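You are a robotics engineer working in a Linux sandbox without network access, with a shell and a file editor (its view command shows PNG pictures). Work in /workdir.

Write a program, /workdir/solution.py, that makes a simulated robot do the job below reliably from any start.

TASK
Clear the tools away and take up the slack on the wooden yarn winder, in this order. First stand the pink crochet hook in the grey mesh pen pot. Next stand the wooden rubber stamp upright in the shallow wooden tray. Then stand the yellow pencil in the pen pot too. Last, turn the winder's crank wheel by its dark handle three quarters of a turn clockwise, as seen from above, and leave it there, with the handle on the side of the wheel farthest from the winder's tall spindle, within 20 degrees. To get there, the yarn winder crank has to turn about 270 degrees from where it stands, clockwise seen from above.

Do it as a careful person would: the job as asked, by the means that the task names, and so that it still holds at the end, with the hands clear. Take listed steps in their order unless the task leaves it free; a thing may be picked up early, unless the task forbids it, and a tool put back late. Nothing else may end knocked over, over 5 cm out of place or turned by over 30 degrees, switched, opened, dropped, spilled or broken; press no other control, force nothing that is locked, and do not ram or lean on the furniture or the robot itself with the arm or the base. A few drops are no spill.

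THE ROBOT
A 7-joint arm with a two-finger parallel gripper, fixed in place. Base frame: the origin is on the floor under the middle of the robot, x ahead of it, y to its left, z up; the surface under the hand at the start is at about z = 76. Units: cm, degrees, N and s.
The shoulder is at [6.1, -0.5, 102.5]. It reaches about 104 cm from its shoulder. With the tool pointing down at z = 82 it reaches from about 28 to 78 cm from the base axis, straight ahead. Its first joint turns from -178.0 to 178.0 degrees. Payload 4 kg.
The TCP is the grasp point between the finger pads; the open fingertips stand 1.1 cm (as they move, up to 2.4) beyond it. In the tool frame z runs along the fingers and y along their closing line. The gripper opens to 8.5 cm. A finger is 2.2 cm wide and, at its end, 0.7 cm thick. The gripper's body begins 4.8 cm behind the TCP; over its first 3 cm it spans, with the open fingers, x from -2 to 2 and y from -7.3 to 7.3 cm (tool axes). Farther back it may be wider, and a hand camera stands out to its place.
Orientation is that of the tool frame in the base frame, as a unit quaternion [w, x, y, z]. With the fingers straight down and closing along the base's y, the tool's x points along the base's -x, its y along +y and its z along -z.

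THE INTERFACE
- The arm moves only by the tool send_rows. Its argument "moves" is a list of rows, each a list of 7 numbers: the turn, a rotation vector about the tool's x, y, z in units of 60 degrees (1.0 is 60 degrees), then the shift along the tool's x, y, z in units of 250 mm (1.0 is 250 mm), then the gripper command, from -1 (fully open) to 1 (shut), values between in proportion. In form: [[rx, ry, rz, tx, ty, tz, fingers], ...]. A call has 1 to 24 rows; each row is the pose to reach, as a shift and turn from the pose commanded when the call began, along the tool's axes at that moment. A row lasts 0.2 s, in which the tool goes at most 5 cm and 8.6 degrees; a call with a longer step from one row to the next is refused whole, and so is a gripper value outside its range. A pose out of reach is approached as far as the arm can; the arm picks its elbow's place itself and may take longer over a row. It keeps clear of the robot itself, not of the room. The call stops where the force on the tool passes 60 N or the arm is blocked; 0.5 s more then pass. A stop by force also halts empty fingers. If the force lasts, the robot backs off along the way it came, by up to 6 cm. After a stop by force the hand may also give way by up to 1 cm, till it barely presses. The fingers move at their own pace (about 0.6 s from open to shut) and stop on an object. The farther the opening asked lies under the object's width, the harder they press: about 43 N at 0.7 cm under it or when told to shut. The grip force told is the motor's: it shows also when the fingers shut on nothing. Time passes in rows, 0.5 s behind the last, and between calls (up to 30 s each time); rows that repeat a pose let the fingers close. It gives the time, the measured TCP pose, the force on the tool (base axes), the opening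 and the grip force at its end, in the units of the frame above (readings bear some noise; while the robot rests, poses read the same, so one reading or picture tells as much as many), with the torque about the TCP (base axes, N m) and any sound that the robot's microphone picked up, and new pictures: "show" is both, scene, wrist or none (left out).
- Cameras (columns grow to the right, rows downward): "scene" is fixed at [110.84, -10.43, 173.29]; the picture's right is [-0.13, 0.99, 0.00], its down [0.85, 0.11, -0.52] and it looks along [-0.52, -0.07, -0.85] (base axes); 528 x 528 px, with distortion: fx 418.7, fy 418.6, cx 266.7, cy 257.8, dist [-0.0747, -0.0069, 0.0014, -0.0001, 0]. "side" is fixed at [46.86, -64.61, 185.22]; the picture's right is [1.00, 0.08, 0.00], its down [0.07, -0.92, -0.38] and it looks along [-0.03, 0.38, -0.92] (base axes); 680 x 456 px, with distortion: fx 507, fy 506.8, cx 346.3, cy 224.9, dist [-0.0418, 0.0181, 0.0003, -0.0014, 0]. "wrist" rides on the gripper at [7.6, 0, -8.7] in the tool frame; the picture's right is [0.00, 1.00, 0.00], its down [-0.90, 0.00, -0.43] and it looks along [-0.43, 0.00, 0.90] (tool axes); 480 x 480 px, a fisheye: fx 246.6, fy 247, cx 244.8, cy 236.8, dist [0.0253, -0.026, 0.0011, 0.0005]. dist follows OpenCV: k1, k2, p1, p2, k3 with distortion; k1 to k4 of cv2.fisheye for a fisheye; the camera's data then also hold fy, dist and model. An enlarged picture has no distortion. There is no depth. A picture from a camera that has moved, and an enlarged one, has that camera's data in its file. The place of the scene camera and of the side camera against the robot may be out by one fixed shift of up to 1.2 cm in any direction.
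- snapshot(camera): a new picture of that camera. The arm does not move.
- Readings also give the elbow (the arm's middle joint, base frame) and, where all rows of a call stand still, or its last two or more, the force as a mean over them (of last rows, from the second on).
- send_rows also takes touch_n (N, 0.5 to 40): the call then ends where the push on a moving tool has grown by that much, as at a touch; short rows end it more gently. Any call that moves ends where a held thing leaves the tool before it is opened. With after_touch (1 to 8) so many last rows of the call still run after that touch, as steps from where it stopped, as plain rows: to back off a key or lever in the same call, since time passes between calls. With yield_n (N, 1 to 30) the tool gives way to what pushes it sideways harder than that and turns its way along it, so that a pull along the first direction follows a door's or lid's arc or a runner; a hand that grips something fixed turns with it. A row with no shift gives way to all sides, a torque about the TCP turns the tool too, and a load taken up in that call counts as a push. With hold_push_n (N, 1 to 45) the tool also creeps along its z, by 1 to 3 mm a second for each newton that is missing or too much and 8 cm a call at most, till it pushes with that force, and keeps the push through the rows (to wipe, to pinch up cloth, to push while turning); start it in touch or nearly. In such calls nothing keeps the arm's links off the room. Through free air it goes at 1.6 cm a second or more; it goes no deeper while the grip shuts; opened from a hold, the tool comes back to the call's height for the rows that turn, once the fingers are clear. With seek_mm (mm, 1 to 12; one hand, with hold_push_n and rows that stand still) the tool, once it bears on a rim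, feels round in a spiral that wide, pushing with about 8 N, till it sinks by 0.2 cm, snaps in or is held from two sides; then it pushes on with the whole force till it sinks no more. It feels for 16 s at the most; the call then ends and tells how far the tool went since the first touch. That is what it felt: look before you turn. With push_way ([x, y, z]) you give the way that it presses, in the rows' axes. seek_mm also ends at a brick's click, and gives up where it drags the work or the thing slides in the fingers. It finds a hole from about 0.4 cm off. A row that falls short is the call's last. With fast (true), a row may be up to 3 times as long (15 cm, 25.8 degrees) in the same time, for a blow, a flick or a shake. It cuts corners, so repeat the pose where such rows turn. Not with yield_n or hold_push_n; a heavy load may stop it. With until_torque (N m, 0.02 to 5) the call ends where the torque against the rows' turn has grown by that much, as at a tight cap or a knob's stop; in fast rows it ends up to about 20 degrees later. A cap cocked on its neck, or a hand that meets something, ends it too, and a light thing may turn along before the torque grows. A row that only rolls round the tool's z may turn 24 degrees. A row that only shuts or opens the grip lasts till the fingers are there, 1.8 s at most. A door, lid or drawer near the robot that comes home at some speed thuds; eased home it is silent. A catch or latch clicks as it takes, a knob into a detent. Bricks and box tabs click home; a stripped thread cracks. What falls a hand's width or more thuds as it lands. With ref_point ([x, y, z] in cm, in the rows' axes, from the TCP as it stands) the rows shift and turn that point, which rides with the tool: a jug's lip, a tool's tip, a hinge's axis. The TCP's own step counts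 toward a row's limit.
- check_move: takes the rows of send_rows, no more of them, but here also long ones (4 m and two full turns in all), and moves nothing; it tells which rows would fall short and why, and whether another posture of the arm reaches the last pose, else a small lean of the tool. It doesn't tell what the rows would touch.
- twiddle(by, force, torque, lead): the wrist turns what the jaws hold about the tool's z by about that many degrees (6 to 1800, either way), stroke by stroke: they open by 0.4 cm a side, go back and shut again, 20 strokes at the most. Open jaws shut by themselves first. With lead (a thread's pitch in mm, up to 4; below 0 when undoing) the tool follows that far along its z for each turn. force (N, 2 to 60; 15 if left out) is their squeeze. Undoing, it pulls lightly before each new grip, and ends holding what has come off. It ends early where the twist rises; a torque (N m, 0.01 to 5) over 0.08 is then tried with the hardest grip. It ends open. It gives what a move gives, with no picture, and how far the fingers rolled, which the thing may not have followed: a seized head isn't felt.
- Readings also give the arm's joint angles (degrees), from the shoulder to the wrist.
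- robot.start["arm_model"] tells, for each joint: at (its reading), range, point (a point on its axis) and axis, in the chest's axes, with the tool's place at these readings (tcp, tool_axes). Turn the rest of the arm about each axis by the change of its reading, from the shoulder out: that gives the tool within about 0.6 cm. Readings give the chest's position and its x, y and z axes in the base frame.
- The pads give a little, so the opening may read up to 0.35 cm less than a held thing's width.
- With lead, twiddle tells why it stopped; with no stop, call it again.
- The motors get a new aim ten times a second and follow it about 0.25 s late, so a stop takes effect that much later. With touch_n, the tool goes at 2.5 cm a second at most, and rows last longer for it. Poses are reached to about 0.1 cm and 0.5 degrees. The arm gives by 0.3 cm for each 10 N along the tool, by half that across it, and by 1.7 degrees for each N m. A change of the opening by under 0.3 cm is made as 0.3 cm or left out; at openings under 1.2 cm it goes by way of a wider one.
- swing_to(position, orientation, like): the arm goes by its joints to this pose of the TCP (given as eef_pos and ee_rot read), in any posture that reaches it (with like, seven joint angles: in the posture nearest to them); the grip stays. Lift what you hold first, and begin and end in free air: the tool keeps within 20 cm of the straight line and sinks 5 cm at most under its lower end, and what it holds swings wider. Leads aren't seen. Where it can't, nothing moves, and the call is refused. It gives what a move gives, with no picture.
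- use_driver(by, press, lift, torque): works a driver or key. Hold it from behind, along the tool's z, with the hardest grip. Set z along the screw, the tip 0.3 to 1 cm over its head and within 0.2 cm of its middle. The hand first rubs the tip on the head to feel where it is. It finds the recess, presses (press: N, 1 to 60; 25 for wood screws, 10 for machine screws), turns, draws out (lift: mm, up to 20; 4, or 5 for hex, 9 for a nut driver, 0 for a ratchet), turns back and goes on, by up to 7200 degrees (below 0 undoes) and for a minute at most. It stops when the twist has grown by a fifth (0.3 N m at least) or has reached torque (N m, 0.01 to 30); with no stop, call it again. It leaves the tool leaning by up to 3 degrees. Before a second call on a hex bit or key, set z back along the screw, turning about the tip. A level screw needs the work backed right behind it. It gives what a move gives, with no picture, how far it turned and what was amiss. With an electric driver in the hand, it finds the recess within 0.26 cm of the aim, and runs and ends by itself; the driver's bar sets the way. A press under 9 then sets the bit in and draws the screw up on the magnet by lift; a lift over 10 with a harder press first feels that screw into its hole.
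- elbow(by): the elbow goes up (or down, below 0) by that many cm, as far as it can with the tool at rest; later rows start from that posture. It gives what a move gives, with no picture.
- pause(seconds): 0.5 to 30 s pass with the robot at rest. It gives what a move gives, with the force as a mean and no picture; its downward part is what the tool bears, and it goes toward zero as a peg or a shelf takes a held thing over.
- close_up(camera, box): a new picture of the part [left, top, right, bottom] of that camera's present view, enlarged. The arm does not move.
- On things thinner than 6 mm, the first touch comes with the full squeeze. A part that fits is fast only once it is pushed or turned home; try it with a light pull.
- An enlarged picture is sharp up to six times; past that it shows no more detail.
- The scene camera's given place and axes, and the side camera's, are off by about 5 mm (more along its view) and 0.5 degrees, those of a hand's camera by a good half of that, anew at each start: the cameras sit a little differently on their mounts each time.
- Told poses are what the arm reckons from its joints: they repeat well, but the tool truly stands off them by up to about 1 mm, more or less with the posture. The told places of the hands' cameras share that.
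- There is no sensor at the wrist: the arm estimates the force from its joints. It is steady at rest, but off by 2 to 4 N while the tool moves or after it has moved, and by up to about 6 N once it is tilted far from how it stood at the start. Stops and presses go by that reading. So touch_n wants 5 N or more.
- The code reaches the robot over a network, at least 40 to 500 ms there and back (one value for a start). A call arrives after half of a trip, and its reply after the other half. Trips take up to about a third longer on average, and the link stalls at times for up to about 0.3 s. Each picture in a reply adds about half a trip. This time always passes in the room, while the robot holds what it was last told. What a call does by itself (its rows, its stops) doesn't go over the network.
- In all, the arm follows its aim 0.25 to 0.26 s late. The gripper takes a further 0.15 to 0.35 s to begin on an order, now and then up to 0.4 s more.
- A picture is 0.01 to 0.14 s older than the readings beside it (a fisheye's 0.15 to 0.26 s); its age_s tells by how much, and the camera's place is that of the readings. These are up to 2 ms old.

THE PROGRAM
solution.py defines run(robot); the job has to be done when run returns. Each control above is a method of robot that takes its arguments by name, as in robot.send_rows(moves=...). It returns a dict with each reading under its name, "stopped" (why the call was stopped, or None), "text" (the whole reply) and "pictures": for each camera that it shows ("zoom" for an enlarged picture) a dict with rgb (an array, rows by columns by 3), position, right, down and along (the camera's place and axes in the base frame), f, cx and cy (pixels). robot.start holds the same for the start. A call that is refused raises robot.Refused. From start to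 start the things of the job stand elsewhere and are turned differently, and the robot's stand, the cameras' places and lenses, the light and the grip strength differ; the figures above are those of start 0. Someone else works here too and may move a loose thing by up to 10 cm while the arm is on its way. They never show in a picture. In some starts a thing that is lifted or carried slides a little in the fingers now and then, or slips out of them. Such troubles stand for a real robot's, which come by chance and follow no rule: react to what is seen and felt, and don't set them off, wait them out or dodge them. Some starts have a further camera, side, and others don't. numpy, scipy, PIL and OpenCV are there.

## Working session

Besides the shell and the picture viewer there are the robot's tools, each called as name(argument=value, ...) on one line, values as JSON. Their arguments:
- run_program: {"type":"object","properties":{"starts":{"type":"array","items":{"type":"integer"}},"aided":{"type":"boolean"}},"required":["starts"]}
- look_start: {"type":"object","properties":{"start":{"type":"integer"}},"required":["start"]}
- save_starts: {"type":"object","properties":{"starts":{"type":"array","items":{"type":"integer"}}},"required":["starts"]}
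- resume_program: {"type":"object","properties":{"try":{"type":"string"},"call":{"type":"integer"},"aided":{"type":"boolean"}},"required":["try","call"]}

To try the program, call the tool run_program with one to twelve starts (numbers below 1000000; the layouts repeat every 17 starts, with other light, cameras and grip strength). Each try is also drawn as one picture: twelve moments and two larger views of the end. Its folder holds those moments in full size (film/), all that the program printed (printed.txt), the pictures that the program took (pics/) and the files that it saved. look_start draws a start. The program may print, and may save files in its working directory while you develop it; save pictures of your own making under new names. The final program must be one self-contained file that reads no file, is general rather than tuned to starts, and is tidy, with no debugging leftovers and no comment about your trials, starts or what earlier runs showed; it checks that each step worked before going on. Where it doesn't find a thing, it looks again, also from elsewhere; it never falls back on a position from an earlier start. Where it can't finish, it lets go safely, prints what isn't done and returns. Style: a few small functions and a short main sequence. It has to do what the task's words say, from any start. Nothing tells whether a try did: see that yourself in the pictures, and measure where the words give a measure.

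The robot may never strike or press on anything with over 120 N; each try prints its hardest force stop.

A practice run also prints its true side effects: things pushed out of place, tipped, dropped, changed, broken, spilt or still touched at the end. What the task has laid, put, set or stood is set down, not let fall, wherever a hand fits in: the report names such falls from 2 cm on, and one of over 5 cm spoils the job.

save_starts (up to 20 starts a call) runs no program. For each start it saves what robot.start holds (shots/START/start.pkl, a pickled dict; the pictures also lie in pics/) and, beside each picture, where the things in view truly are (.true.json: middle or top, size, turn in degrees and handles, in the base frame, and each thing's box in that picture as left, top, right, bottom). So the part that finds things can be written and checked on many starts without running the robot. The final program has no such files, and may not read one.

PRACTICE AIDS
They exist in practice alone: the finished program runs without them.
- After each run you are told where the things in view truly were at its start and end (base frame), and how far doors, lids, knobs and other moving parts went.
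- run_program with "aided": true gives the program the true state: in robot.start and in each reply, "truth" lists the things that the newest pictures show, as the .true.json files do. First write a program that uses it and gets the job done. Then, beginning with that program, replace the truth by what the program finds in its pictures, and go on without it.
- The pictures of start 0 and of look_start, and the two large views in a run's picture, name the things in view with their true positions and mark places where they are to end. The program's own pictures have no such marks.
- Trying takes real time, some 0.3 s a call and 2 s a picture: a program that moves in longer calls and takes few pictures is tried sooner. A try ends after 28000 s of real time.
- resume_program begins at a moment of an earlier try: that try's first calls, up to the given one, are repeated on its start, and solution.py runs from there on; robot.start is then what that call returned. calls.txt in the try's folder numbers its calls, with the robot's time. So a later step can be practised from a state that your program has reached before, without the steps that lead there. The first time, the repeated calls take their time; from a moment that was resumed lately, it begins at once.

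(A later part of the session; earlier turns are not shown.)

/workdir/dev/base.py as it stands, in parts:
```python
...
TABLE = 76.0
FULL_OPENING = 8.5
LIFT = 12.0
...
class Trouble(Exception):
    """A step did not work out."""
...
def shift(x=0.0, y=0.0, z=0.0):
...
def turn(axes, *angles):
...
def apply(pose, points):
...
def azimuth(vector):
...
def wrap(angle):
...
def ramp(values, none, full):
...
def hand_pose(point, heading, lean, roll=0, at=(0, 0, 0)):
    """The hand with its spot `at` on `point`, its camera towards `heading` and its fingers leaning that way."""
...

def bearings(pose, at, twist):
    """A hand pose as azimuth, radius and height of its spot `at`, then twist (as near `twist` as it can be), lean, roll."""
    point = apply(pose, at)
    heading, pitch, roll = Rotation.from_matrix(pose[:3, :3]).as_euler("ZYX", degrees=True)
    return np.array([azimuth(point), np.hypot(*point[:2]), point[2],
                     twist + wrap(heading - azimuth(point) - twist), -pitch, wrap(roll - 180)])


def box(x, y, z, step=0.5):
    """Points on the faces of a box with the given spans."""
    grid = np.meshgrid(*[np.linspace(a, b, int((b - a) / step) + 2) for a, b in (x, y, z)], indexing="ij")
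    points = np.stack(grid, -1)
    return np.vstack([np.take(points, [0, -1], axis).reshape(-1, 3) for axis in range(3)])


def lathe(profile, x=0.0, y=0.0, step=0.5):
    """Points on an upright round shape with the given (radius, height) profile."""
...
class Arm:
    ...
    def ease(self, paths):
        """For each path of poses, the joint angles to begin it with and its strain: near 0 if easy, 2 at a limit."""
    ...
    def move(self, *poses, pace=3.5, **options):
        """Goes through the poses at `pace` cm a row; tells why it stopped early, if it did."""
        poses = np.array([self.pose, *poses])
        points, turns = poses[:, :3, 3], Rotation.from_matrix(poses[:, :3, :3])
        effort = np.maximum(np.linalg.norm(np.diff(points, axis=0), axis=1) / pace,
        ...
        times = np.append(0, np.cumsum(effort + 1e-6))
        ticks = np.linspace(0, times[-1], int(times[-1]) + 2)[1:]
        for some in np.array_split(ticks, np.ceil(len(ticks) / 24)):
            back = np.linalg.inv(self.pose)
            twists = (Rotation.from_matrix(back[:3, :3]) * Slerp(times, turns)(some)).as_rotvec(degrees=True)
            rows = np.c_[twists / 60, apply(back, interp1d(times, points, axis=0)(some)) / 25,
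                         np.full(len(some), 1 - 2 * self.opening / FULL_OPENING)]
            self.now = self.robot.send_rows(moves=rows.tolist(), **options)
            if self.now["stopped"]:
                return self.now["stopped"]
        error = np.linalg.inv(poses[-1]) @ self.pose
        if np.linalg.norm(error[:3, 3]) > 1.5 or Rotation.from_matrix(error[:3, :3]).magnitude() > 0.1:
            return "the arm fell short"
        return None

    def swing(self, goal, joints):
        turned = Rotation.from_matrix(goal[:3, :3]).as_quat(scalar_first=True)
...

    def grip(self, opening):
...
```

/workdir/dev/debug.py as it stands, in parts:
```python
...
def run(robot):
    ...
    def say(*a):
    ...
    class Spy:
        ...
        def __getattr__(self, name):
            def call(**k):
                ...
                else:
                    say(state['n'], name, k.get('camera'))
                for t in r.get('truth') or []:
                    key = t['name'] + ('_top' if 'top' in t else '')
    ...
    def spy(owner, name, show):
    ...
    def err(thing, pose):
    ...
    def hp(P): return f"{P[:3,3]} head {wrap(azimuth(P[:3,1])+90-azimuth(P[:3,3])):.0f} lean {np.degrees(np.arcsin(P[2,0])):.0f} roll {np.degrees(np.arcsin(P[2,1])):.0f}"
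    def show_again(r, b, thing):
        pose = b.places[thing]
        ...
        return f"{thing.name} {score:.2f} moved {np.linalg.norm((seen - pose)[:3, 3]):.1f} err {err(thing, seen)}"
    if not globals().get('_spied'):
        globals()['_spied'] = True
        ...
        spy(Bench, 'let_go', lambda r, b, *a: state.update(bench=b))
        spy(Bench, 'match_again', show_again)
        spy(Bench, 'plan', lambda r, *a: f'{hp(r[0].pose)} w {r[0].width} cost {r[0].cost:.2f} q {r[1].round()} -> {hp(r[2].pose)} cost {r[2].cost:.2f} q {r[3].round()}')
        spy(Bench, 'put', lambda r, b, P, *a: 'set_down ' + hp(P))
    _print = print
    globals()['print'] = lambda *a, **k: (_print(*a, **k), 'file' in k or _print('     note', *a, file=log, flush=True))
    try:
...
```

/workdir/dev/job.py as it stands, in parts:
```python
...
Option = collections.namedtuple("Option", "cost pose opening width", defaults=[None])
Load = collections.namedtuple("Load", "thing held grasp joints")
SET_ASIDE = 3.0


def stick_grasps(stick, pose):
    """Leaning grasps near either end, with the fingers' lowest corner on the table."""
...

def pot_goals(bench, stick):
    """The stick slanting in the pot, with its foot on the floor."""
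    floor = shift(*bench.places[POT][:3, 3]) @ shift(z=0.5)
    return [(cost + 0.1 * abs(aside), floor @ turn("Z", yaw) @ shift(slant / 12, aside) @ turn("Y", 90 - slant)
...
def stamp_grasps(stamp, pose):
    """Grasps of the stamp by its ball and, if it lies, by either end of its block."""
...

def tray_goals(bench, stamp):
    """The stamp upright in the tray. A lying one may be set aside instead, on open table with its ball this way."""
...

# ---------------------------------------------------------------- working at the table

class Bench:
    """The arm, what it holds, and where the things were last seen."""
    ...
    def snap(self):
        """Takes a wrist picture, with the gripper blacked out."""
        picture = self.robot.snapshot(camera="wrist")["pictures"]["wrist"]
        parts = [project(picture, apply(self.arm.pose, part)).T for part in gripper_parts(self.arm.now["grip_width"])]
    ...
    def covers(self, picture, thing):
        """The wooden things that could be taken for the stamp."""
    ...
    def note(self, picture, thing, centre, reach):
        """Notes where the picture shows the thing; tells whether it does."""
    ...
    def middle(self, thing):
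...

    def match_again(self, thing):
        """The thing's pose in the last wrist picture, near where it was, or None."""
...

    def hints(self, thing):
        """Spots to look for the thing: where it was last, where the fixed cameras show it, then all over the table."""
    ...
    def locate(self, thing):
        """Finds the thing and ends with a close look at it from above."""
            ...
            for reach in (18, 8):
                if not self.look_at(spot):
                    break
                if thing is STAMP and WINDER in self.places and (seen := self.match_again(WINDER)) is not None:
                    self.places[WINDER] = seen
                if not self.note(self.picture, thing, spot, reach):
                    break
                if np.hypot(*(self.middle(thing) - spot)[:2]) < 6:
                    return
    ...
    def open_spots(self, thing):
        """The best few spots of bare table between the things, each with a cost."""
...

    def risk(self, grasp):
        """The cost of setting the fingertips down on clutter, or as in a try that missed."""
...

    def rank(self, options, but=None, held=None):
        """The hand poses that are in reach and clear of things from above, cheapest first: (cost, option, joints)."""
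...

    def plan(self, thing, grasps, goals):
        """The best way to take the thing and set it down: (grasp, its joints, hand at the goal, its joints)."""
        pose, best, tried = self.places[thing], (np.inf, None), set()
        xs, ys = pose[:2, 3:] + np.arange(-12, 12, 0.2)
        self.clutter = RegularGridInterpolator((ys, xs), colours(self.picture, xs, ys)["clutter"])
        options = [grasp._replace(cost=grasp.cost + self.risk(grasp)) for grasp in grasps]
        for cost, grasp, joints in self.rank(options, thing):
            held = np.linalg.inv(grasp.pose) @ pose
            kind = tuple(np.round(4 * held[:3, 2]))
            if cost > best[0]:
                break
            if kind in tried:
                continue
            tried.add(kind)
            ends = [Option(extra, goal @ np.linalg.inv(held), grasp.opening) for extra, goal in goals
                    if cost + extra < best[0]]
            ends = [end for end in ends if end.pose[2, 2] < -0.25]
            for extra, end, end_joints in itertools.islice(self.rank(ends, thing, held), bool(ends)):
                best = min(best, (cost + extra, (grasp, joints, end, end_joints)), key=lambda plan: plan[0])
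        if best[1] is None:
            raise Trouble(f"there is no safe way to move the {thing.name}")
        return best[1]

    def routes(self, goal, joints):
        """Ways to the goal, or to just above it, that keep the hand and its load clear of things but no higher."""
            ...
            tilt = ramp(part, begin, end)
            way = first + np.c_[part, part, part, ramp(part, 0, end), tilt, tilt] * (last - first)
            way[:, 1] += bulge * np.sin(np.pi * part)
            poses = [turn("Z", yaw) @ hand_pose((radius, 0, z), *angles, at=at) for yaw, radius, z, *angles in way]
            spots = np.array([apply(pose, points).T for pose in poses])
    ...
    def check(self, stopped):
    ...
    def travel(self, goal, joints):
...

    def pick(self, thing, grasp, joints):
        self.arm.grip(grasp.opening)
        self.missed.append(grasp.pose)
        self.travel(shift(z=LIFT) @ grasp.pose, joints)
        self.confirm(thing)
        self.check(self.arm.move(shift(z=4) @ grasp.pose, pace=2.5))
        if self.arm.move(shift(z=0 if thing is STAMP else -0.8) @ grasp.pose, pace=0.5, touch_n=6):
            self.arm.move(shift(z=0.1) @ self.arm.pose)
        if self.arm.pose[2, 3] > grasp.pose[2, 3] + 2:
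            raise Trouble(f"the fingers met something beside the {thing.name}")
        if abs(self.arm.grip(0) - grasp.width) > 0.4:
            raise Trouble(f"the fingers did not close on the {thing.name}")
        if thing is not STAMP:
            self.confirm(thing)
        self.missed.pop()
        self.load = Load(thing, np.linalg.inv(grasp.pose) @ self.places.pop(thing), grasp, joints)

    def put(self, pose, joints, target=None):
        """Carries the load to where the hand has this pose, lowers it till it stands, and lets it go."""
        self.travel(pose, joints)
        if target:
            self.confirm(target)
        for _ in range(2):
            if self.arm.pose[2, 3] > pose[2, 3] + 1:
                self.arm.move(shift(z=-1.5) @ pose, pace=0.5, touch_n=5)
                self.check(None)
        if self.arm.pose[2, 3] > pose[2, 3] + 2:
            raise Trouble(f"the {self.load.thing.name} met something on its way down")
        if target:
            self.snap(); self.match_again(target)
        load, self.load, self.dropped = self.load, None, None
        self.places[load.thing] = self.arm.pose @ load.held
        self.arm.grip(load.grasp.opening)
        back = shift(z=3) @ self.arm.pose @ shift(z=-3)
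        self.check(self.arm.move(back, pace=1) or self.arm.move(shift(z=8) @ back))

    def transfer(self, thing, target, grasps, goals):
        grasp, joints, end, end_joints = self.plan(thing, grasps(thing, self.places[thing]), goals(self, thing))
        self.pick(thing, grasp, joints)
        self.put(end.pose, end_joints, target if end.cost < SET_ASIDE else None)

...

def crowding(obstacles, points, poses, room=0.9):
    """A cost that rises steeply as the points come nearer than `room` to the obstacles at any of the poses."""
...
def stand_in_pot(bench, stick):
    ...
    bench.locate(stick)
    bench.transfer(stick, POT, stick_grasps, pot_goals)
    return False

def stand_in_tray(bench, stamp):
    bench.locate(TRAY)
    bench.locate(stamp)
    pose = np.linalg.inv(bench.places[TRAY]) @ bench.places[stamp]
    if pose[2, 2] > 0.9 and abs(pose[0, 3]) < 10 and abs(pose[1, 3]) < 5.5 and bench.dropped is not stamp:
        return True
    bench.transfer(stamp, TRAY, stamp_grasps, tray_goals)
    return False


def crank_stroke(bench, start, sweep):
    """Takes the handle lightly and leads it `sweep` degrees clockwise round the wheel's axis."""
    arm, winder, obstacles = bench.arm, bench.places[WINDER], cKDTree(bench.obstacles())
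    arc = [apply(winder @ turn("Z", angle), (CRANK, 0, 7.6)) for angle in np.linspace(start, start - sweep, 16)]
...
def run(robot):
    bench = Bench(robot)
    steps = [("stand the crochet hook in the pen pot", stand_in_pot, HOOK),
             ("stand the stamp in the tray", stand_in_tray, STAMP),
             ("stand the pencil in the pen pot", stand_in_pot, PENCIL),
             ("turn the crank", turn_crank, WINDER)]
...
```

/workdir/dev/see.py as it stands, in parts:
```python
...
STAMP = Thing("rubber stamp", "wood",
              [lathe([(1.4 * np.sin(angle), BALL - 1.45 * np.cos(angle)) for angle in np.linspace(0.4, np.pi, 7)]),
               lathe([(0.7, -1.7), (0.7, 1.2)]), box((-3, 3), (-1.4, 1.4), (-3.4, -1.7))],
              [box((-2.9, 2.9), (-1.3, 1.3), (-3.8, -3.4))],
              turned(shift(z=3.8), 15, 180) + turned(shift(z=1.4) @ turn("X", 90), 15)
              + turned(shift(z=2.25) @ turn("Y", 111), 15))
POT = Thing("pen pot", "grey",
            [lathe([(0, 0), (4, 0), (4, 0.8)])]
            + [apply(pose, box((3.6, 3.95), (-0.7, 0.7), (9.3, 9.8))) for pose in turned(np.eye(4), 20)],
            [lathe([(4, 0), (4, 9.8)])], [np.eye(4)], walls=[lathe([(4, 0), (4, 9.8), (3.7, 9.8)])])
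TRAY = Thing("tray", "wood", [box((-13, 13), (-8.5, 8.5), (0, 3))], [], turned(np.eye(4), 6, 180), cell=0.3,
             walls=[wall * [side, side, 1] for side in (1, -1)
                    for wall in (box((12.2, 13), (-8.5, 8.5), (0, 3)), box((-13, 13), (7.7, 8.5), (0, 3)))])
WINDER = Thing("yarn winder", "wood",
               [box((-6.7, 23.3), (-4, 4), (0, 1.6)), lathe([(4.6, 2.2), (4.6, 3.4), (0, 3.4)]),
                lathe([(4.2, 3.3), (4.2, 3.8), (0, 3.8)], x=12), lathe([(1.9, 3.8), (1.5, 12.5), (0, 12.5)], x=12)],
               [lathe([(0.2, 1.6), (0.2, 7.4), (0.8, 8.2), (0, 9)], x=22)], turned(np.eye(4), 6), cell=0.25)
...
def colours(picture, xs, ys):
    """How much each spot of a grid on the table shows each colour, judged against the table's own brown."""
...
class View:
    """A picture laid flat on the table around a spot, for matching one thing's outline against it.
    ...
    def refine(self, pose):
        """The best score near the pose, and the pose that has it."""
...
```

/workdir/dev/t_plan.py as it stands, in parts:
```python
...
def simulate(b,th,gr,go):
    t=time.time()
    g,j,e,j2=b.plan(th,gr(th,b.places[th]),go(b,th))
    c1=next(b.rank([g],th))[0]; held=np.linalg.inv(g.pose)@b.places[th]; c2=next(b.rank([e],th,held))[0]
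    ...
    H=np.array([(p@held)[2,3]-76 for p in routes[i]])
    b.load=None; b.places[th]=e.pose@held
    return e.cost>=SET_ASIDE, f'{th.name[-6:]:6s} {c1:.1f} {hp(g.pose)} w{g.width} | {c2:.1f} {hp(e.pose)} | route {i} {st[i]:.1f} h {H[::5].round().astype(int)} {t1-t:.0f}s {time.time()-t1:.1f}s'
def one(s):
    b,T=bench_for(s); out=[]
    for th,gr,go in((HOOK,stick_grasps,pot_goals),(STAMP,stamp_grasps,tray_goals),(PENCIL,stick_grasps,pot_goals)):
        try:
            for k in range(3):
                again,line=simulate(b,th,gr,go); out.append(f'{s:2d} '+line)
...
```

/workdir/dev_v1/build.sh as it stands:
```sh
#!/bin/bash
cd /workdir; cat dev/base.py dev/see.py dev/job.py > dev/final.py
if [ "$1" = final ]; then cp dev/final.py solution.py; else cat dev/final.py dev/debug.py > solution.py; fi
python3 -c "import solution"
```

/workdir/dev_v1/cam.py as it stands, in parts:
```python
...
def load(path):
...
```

```bash
cd /workdir; cp -r dev dev_v2; python3 - <<'EOF'
import re
p='dev/base.py'; s=open(p).read()
a=s.index('def bearings('); b=s.index('def box(')
s=s[:a]+'''def bearings(pose, at, twist):
    """A hand pose as azimuth, radius and height of its spot `at`, its twist (the turn nearest `twist`) and its tilt."""
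    point = apply(pose, at)
    axes = (turn("Z", -azimuth(point)) @ pose)[:3, :3]
    tilt = Rotation.align_vectors([axes[:, 2]], [[0, 0, -1]])[0]
    twist += wrap(azimuth(tilt.inv().apply(axes[:, 0])) - twist)
    return np.array([azimuth(point), np.hypot(*point[:2]), point[2], twist, *tilt.as_rotvec()])


def from_bearings(at, yaw, radius, height, twist, *tilt):
    pose = shift(radius, 0, height)
    pose[:3, :3] = Rotation.from_rotvec(tilt).as_matrix()
    return turn("Z", yaw) @ pose @ hand_pose((0, 0, 0), twist, 0, at=at)


'''+s[b:]
a=s.index('        for some in np.array_split'); b=s.index('    def swing(')
s=s[:a]+'''        for some in np.array_split(ticks, np.ceil(len(ticks) / 24)):
            back, aims = np.linalg.inv(self.pose), interp1d(times, points, axis=0)(some)
            twists = Rotation.from_matrix(back[:3, :3]) * Slerp(times, turns)(some)
            rows = np.c_[twists.as_rotvec(degrees=True) / 60, apply(back, aims) / 25,
                         np.full(len(some), 1 - 2 * self.opening / FULL_OPENING)]
            self.now = self.robot.send_rows(moves=rows.tolist(), **options)
            if self.now["stopped"]:
                return self.now["stopped"]
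            askew = (twists[-1].inv() * Rotation.from_matrix((back @ self.pose)[:3, :3])).magnitude()
            if np.linalg.norm(aims[-1] - self.now["eef_pos"]) > 1.2 or askew > 0.06:
                return "the arm fell short"
        return None

'''+s[b:]
open(p,'w').write(s)

p='dev/job.py'; s=open(p).read()
def rep(a,b):
    global s
    assert s.count(a)==1,(s.count(a),a)
    s=s.replace(a,b)
def between(a,b,new):
    global s
    i=s.index(a); j=s.index(b,i); s=s[:i]+new+s[j:]
rep('''        """Takes a wrist picture, with the gripper blacked out."""
''','''        """Lets the arm come to rest and takes a wrist picture, with the gripper blacked out."""
        self.arm.now = self.robot.pause(seconds=0.5)
''')
between('    def match_again(','    def hints(','''    def track(self, thing):
        """Looks at the thing again from where the hand is; tells by what small shift its place had to be mended."""
        self.snap()
        pose = self.places[thing]
        view = View(self.picture, thing, pose[:2, 3], 25 + thing.radius, self.covers(self.picture, thing))
        score, seen = view.refine(pose)
        if score < 0.25 or np.linalg.norm((seen - pose)[:3, 3]) > 2.5:
            raise Trouble(f"the {thing.name} is not where it was")
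        self.places[thing] = seen
        return shift(*(seen - pose)[:3, 3])

    def look_at(self, spot):
        """Brings the wrist camera over the spot and takes a picture; tells whether it could."""
        options = [Option(abs(lean - 10) / 100 + abs(yaw) / 200,
                          hand_pose((*spot[:2], TABLE), azimuth(spot) + yaw, lean, at=(1.5, 0, 27)), self.arm.opening)
                   for yaw in (0, 30, -30) for lean in (0, 10, 20, 30, 40, 50)]
        for _, option, joints in self.rank(options):
            with contextlib.suppress(Trouble):
                self.travel(option.pose, joints)
            if np.abs(joints - self.arm.now["joint angles"]).max() > 20:
                self.check(self.arm.swing(option.pose, joints))
            self.snap()
            return True
        return False

''')
rep('''                if not self.look_at(spot):
                    break
                if thing is STAMP and WINDER in self.places and (seen := self.match_again(WINDER)) is not None:
                    self.places[WINDER] = seen
                if not self.note(self.picture, thing, spot, reach):
                    break
''','''                if not (self.look_at(spot) and self.note(self.picture, thing, spot, reach)):
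                    break
''')
between('    def risk(','    def rank(','''    def weigh(self, thing, grasps):
        """The grasps, made dearer where they set a fingertip down on clutter or are like one that missed."""
        xs, ys = self.places[thing][:2, 3:] + np.arange(-12, 12, 0.2)
        clutter = RegularGridInterpolator((xs, ys), colours(self.picture, xs, ys)["clutter"].T)
        for grasp in grasps:
            tip = box((-1.1, 1.1), (grasp.opening / 2, grasp.opening / 2 + 0.75), (2.4, 2.4))
            tips = apply(grasp.pose, np.vstack([tip, tip * [1, -1, 1]]))
            again = sum(np.abs((grasp.pose - pose)[:3] * [4, 4, 4, 1]).max() < 1.5 for pose in self.missed)
            yield grasp._replace(cost=grasp.cost + again + clutter(tips[:, :2]).mean() * (tips[0, 2] < TABLE + 2))

''')
between('    def plan(','    def routes(','''    def plan(self, thing, grasps, goals):
        """The best way to take the thing and set it down: (grasp, its joints, hand at the goal, its joints)."""
        best, tried = (np.inf, None), set()
        for cost, grasp, joints in self.rank(list(self.weigh(thing, grasps)), thing):
            held = np.linalg.inv(grasp.pose) @ self.places[thing]
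            kind = tuple(np.round(4 * held[:3, 2]))
            if cost > best[0]:
                break
            if kind in tried:
                continue
            tried.add(kind)
            hands = [(extra, goal @ np.linalg.inv(held)) for extra, goal in goals if cost + extra < best[0]]
            ends = [Option(extra + max(hand[2, 2] + 0.5, 0), hand, grasp.opening)
                    for extra, hand in hands if hand[2, 2] < -0.25]
            for extra, end, end_joints in itertools.islice(self.rank(ends, thing, held), bool(ends)):
                best = min(best, (cost + extra, (grasp, joints, end, end_joints)), key=lambda plan: plan[0])
        if best[1] is None:
            raise Trouble(f"there is no safe way to move the {thing.name}")
        return best[1]

''')
rep('''            way = first + np.c_[part, part, part, ramp(part, 0, end), tilt, tilt] * (last - first)''',
'''            way = first + np.c_[part, part, part, ramp(part, 0, end), tilt, tilt, tilt] * (last - first)''')
rep('''            poses = [turn("Z", yaw) @ hand_pose((radius, 0, z), *angles, at=at) for yaw, radius, z, *angles in way]''',
'''            poses = [from_bearings(at, *step) for step in way]''')
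between('    def pick(','def crowding(','''    def pick(self, thing, grasp, joints):
        self.arm.grip(grasp.opening)
        self.missed.append(grasp.pose)
        self.travel(shift(z=LIFT) @ grasp.pose, joints)
        pose = self.track(thing) @ grasp.pose
        self.check(self.arm.move(shift(z=4) @ pose, pace=2.5))
        if self.arm.move(shift(z=0 if thing is STAMP else -0.8) @ pose, pace=0.5, touch_n=6):
            self.arm.move(shift(z=0.1) @ self.arm.pose)
        if self.arm.pose[2, 3] > pose[2, 3] + 2:
            raise Trouble(f"the fingers met something beside the {thing.name}")
        if abs(self.arm.grip(0) - grasp.width) > 0.4:
            raise Trouble(f"the fingers did not close on the {thing.name}")
        if thing is not STAMP:
            self.track(thing)
        self.missed.pop()
        self.load = Load(thing, np.linalg.inv(self.arm.pose) @ self.places.pop(thing), grasp, joints)

    def lower(self):
        """Lowers the load till it touches; tells how far over the table its foot then is."""
        for _ in range(2):
            foot = apply(self.arm.pose @ self.load.held, self.load.thing.points)[:, 2].min() - TABLE
            if foot > 1.2:
                self.arm.move(shift(z=-foot - 1.2) @ self.arm.pose, pace=0.5, touch_n=5)
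                self.check(None)
        return apply(self.arm.pose @ self.load.held, self.load.thing.points)[:, 2].min() - TABLE

    def release(self):
        load, self.load, self.dropped = self.load, None, None
        self.places[load.thing] = self.arm.pose @ load.held
        self.arm.grip(load.grasp.opening)
        back = shift(z=3) @ self.arm.pose @ shift(z=-3)
        self.check(self.arm.move(back, pace=1) or self.arm.move(shift(z=8) @ back))

    def transfer(self, thing, grasps, goals, into=None):
        """Takes the thing and sets it down at the best goal, with an eye on what it goes `into`."""
        grasp, joints, end, end_joints = self.plan(thing, grasps, goals)
        goal = end.pose @ np.linalg.inv(grasp.pose) @ self.places[thing]
        self.pick(thing, grasp, joints)
        offset = goal[:3, 3] - (end.pose @ self.load.held)[:3, 3]
        self.travel(shift(*offset) @ end.pose, end_joints)
        if into:
            self.check(self.arm.move(self.track(into) @ self.arm.pose))
        if self.lower() > 2.2:
            raise Trouble(f"the {thing.name} met something on its way down")
        if into:
            self.track(into)
        self.release()

    def let_go(self):
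        """Puts back what the hand holds, opens the fingers and lifts them clear."""
        if self.load:
            with contextlib.suppress(Trouble):
                self.travel(self.load.grasp.pose, self.load.joints)
        if self.load:
            self.lower()
            self.release()
        if self.arm.opening < 2:
            self.arm.grip(self.arm.now["grip_width"] + 2.5)
        if self.arm.pose[2, 3] < TABLE + LIFT:
            self.arm.move(shift(z=LIFT) @ self.arm.pose, pace=2)


''')
rep('''    bench.transfer(stick, POT, stick_grasps, pot_goals)''','''    bench.transfer(stick, stick_grasps(stick, bench.places[stick]), pot_goals(stick, bench.places[POT]), into=POT)''')
rep('''def pot_goals(bench, stick):''','''def pot_goals(stick, pot):''')
rep('''    floor = shift(*bench.places[POT][:3, 3]) @ shift(z=0.5)''','''    floor = shift(*pot[:3, 3]) @ shift(z=0.5)''')
between('def tray_goals(','# ---------------------------------------------------------------- working','''def tray_goals(tray):
    """The stamp upright on the tray's floor."""
    return [(np.hypot(x / 7, y / 2.5) / 4, tray @ shift(x, y, 4.1) @ turn("Z", yaw))
            for x in (0, -3.5, 3.5, -7, 7) for y in (0, -2.5, 2.5) for yaw in range(0, 360, 15)]


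def aside_goals(pose, spots):
    """A lying stamp that can't be stood up from where it is, laid on an open spot with its ball toward the robot."""
    lying = turn("Z", -azimuth(pose[:3, 2])) @ shift(*-pose[:2, 3]) @ pose
    return [(3 + cost + (yaw / 90) ** 2, shift(*spot[:2]) @ turn("Z", yaw + azimuth(-spot)) @ lying)
            for cost, spot in spots for yaw in range(-90, 91, 30)]


''')
rep("SET_ASIDE = 3.0\n","")
between('def stand_in_tray(','def crank_stroke(','''def stand_in_tray(bench, stamp):
    bench.locate(TRAY)
    bench.locate(stamp)
    tray, pose = bench.places[TRAY], bench.places[stamp]
    upright, (x, y) = pose[2, 2] > 0.9, (np.linalg.inv(tray) @ pose)[:2, 3]
    if upright and abs(x) < 10 and abs(y) < 5.5 and bench.dropped is not stamp:
        return True
    goals = tray_goals(tray) + ([] if upright else aside_goals(pose, bench.open_spots(stamp)))
    bench.transfer(stamp, stamp_grasps(stamp, pose), goals)
    return False


''')
rep('''    bench = Bench(robot)
''','''    bench = Bench(robot)
    with contextlib.suppress(Trouble, robot.Refused):
        bench.locate(WINDER)
''')
open(p,'w').write(s)

p='dev/debug.py'; s=open(p).read()
between('    def show_again(',"    if not globals().get","""    def show_track(r, b, thing):
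        score, seen = state['refined']
        return f"{thing.name} {score:.2f} moved {np.linalg.norm(r[:3, 3]):.1f} err {err(thing, seen)}"
""")
rep("spy(Bench, 'match_again', show_again)","spy(Bench, 'track', show_track)")
rep("spy(Bench, 'put', lambda r, b, P, *a: 'set_down ' + hp(P))","spy(Bench, 'release', lambda r, b: 'set_down')\n        spy(Bench, 'lower', lambda r, b: f'{r:.2f}')")
rep("                else:\n                    say(state['n'], name, k.get('camera'))","                elif name != 'pause':\n                    say(state['n'], name, k.get('camera'))")
rep("'file' in k or _print('     note', *a, file=log, flush=True))","'file' in k or _print('     note', *a, f\"({state['refined'][0]:.2f})\" if 'where it was' in str(a) else '', file=log, flush=True))")
open(p,'w').write(s)

p='dev/t_plan.py'; s=open(p).read()
rep("g,j,e,j2=b.plan(th,gr(th,b.places[th]),go(b,th))","""P=b.places[th]
    goals=pot_goals(th,b.places[POT]) if th is not STAMP else tray_goals(b.places[TRAY])+([] if P[2,2]>.9 else aside_goals(P,b.open_spots(th)))
    g,j,e,j2=b.plan(th,gr(th,P),goals)""")
rep("e.cost>=SET_ASIDE","e.cost>=3")
rep("    b.load=None; b.places[th]=e.pose@held\n","""    b.load=None; b.places[th]=e.pose@held
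    back=shift(z=11)@e.pose@shift(z=-3)
    b.arm.now={**b.arm.now,'eef_pos':back[:3,3],'ee_rot':Rotation.from_matrix(back[:3,:3]).as_quat(scalar_first=True),'joint angles':j2}; b.arm.opening=3
    spot=b.middle(th)
    options = [Option(abs(lean - 10) / 100 + abs(yaw) / 200, hand_pose((*spot[:2], TABLE), azimuth(spot) + yaw, lean, at=(1.5, 0, 27)), 3) for yaw in (0, 30, -30) for lean in (0, 10, 20, 30, 40, 50)]
    _,o,j3=next(b.rank(options)); costs3,routes3=zip(*b.routes(o.pose,j3)); st3=b.arm.ease(np.array(routes3))[1]; st3=st3[np.argmin(costs3+st3)]
""")
rep("{t1-t:.0f}s {time.time()-t1:.1f}s'","back {st3:.1f}'")
open(p,'w').write(s)
EOF
dev/build.sh; OMP_NUM_THREADS=1 python3 dev/t_plan.py "range(17)" | cut -c1-170
```

```text
 0 t hook 0.7 r 56 head  165 lean  25 roll   0 w0.75 | 0.4 r 81 head -138 lean -45 roll   0 | route 2 0.3 h [ 4  5  6  7 15 17 19] back 0.0
 0  stamp 0.3 r 64 head  -50 lean  30 roll   0 w2.8 | 0.1 r 85 head  -28 lean  30 roll   0 | route 2 0.0 h [ 9 18 15  7 20 20  9] back 0.0
 0 pencil 0.7 r 59 head   53 lean  25 roll   0 w0.75 | 1.5 r 82 head -127 lean -55 roll   0 | route 8 0.1 h [ 4  5  5  7  9 19 24] back 0.0
 1 t hook 0.7 r 52 head -166 lean  25 roll   0 w0.75 | 0.4 r 83 head  145 lean -45 roll   0 | route 8 0.3 h [ 4  5  6  6  7 17 19] back 0.0
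 1  stamp 0.2 r 66 head   66 lean  30 roll   0 w2.8 | 0.1 r 79 head   34 lean  30 roll   0 | route 1 0.0 h [ 7  7  7 15  9  9  7] back 0.0
 1 pencil 0.2 r 50 head  114 lean  25 roll   0 w0.75 | 1.5 r 83 head  134 lean -55 roll   0 | route 0 0.1 h [ 4  4  4  7 11 20 23] back 0.0
 2 t hook 0.5 r 49 head -177 lean  25 roll   0 w0.75 | 0.5 r 92 head -146 lean -55 roll   0 | route 2 0.3 h [ 4  5  7  8 10 12 19] back 0.0
 2  stamp 0.3 r 70 head  -68 lean  45 roll   0 w2.8 | 0.1 r 91 head  -36 lean  45 roll   0 | route 8 0.0 h [7 7 7 7 9 9 7] back 0.1
 2 pencil 0.2 r 57 head  -65 lean  25 roll   0 w0.75 | 2.8 r 92 head -146 lean -55 roll   0 | route 0 0.2 h [ 4  4  5  8 11 20 26] back 0.0
 3 t hook 0.4 r 42 head  152 lean  25 roll   0 w0.75 | 0.4 r 54 head -119 lean -45 roll   0 | route 2 0.1 h [ 4  5  5  6  8 18 19] back 0.0
 3  stamp 0.2 r 82 head  -26 lean  30 roll   0 w2.8 | 0.1 r 77 head  -47 lean  30 roll   0 | route 2 0.0 h [7 7 7 7 9 9 7] back 0.0
 3 pencil 2.7 r 36 head    7 lean  15 roll   0 w0.75 | 1.6 r 55 head -108 lean -65 roll   0 | route 0 1.8 h [ 4  4  5 13 19 20 23] back 0.1
 4 t hook 0.3 r 43 head   70 lean  25 roll   0 w0.75 | 0.4 r 64 head  124 lean -45 roll   0 | route 6 0.2 h [ 4  4  4  7  9 19 19] back 0.0
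 4  stamp 0.9 r 84 head   54 lean  45 roll   0 w2.8 | 0.2 r 88 head   41 lean  45 roll   0 | route 1 0.0 h [17 14  7  7  7  9  9] back 0.1
 4 pencil 0.2 r 49 head  157 lean  25 roll   0 w0.75 | 1.1 r 62 head  -87 lean -45 roll   0 | route 1 0.2 h [ 4  5  7 10 12 19 25] back 0.2
 5 t hook 0.8 r 49 head  -28 lean  25 roll   0 w0.75 | 0.4 r 71 head  131 lean -45 roll   0 | route 8 0.5 h [ 4  4  5  7  9 18 19] back 0.0
 5  stamp 0.2 r 74 head   61 lean  30 roll   0 w2.8 | 0.1 r 80 head   41 lean  30 roll   0 | route 4 0.1 h [ 7 15  9  7  7  9  7] back 0.0
 5 pencil 0.4 r 46 head  122 lean  25 roll   0 w0.75 | 1.4 r 69 head  -91 lean -45 roll   0 | route 1 0.5 h [ 4  5  7 10 12 20 24] back 0.5
 6 t hook 0.1 r 47 head  -88 lean  25 roll   0 w0.75 | 0.4 r 49 head -103 lean -45 roll   0 | route 2 0.1 h [ 4  5  7  8 11 18 19] back 0.1
 6  stamp 0.4 r 84 head  -15 lean  30 roll   0 w2.8 | 0.1 r 84 head  -24 lean  30 roll   0 | route 1 0.1 h [ 8 14 15  7  8  9  7] back 0.0
 6 pencil 0.6 r 54 head  155 lean  25 roll   0 w0.75 | 0.9 r 48 head   99 lean -45 roll   0 | route 6 0.5 h [ 4  4  4  7 16 20 24] back 0.0
 7 t hook 0.9 r 50 head  156 lean  25 roll   0 w0.75 | 0.4 r 73 head -122 lean -45 roll   0 | route 2 0.1 h [ 4  5  5  6  7 18 19] back 0.0
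 7  stamp 0.3 r 76 head  -61 lean  45 roll   0 w2.8 | 0.1 r 91 head  -23 lean  45 roll   0 | route 2 0.1 h [7 7 7 8 9 9 7] back 0.1
 7 pencil 1.0 r 51 head   16 lean  15 roll   0 w0.75 | 1.6 r 74 head -111 lean -65 roll   0 | route 6 0.2 h [ 4  4  5  8 11 20 23] back 0.1
 8 t hook 0.1 r 49 head -135 lean  25 roll   0 w0.75 | 0.5 r 49 head -103 lean -45 roll   0 | route 0 0.1 h [ 4  4  4  7 10 19 19] back 0.0
 8  stamp 0.1 r 77 head  -13 lean  15 roll   0 w2.8 | 0.1 r 77 head  -14 lean  15 roll   0 | route 2 0.0 h [7 7 7 7 8 9 7] back 0.0
 8 pencil 0.6 r 51 head  144 lean  25 roll   0 w0.75 | 0.9 r 48 head  100 lean -45 roll   0 | route 6 0.2 h [12  4  4  7 10 20 25] back 0.1
 9 t hook 0.6 r 46 head -177 lean  25 roll   0 w0.75 | 0.4 r 70 head  130 lean -45 roll   0 | route 2 0.4 h [ 4  5  6  8  9 18 19] back 0.0
 9  stamp 0.2 r 64 head   72 lean  30 roll   0 w2.8 | 0.1 r 82 head   37 lean  30 roll   0 | route 2 0.0 h [ 7 15 20 15  9  9  9] back 0.0
 9 pencil 0.5 r 48 head  147 lean  25 roll   0 w0.75 | 1.3 r 69 head  -91 lean -45 roll   0 | route 2 0.5 h [ 4  4  5  7  9 13 25] back 0.4
10 t hook 0.5 r 55 head  -72 lean  25 roll   0 w0.75 | 0.5 r 71 head  133 lean -45 roll   0 | route 8 0.1 h [ 4  4  5  6  8 18 19] back 0.0
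10  stamp 0.3 r 75 head   37 lean  30 roll   0 w2.8 | 0.1 r 85 head    5 lean  30 roll   0 | route 4 0.1 h [7 7 7 7 8 9 7] back 0.0
10 pencil 0.5 r 50 head -166 lean  25 roll   0 w0.75 | 1.5 r 72 head  122 lean -55 roll   0 | route 8 0.3 h [ 4  5  5  6 16 19 23] back 0.0
11 t hook 1.3 r 45 head    6 lean  15 roll   0 w0.75 | 0.7 r 41 head   92 lean -65 roll   0 | route 2 0.6 h [ 4  5  6  8 14 18 19] back 0.4
11  stamp 0.2 r 70 head   47 lean  15 roll   0 w2.8 | 0.1 r 72 head   34 lean  15 roll   0 | route 1 0.0 h [7 7 7 7 7 9 7] back 0.0
11 pencil 1.3 r 53 head -159 lean  35 roll   0 w0.75 | 1.4 r 42 head  -88 lean -35 roll   0 | route 0 0.4 h [ 4  4  5  7 11 25 26] back 0.1
12 t hook 0.2 r 49 head  131 lean  25 roll   0 w0.75 | 0.4 r 59 head  117 lean -45 roll   0 | route 6 0.1 h [ 4  4  4  7  9 19 19] back 0.0
12  stamp 0.2 r 82 head   33 lean  30 roll   0 w2.8 | 0.1 r 77 head   39 lean  30 roll   0 | route 2 0.0 h [ 9 14 14  7  7  9  7] back 0.1
12 pencil 0.3 r 41 head  171 lean  25 roll   0 w0.75 | 1.0 r 57 head  -85 lean -45 roll   0 | route 1 0.2 h [ 4  5  7  9 12 20 25] back 0.1
13 t hook 0.6 r 51 head -167 lean  25 roll   0 w0.75 | 0.5 r 69 head  129 lean -45 roll   0 | route 2 0.3 h [ 4  5  6  6 15 17 19] back 0.0
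13  stamp 0.3 r 70 head   55 lean  30 roll   0 w2.8 | 0.1 r 83 head   29 lean  30 roll   0 | route 4 0.0 h [7 7 7 7 9 9 8] back 0.0
13 pencil 0.7 r 60 head  159 lean  25 roll   0 w0.75 | 1.3 r 68 head  -92 lean -45 roll   0 | route 7 0.3 h [ 4  5  7  9 12 19 24] back 0.2
14 t hook 0.6 r 48 head  -40 lean  25 roll   0 w0.75 | 0.4 r 77 head -132 lean -45 roll   0 | route 0 0.5 h [ 4  4  5  7 10 19 19] back 0.0
14  stamp 0.8 r 75 head   15 lean  15 roll   0 w2.1 | 3.1 r 63 head  -92 lean  15 roll   0 | route 7 0.0 h [15  5  5  5  5  5  5] back 0.0
14  stamp 0.2 r 58 head -171 lean -15 roll   0 w2.8 | 0.6 r 79 head  -49 lean  72 roll   9 | route 0 0.2 h [ 5  5  6  9 10  9  9] back 0.1
14 pencil 0.5 r 47 head  141 lean  25 roll   0 w0.75 | 1.5 r 77 head -121 lean -55 roll   0 | route 2 0.1 h [ 4  4  5  6  8 18 24] back 0.1
15 t hook 1.1 r 45 head -174 lean  15 roll   0 w0.75 | 0.6 r 58 head  119 lean -65 roll  -0 | route 8 0.6 h [ 4  5  6  8  9 18 19] back 0.0
15  stamp 0.2 r 69 head   62 lean  30 roll   0 w2.8 | 0.1 r 79 head   38 lean  30 roll   0 | route 2 0.0 h [7 7 7 9 9 9 7] back 0.0
15 pencil 0.8 r 44 head -141 lean  35 roll   0 w0.75 | 1.7 r 57 head  -81 lean -35 roll   0 | route 2 0.7 h [ 4  5  7  9 10 17 25] back 0.2
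16 t hook 0.4 r 50 head -129 lean  25 roll   0 w0.75 | 0.4 r 73 head  131 lean -45 roll   0 | route 1 0.1 h [ 4  5  6  9 10 19 19] back 0.0
16  stamp 0.2 r 68 head   67 lean  30 roll   0 w2.8 | 0.1 r 80 head   36 lean  30 roll   0 | route 4 0.0 h [ 7  7  7 13  9  9  7] back 0.0
16 pencil 0.6 r 47 head -162 lean  25 roll   0 w0.75 | 1.5 r 74 head  120 lean -55 roll   0 | route 2 0.1 h [ 4  5  5  6  8 24 25] back 0.1
```

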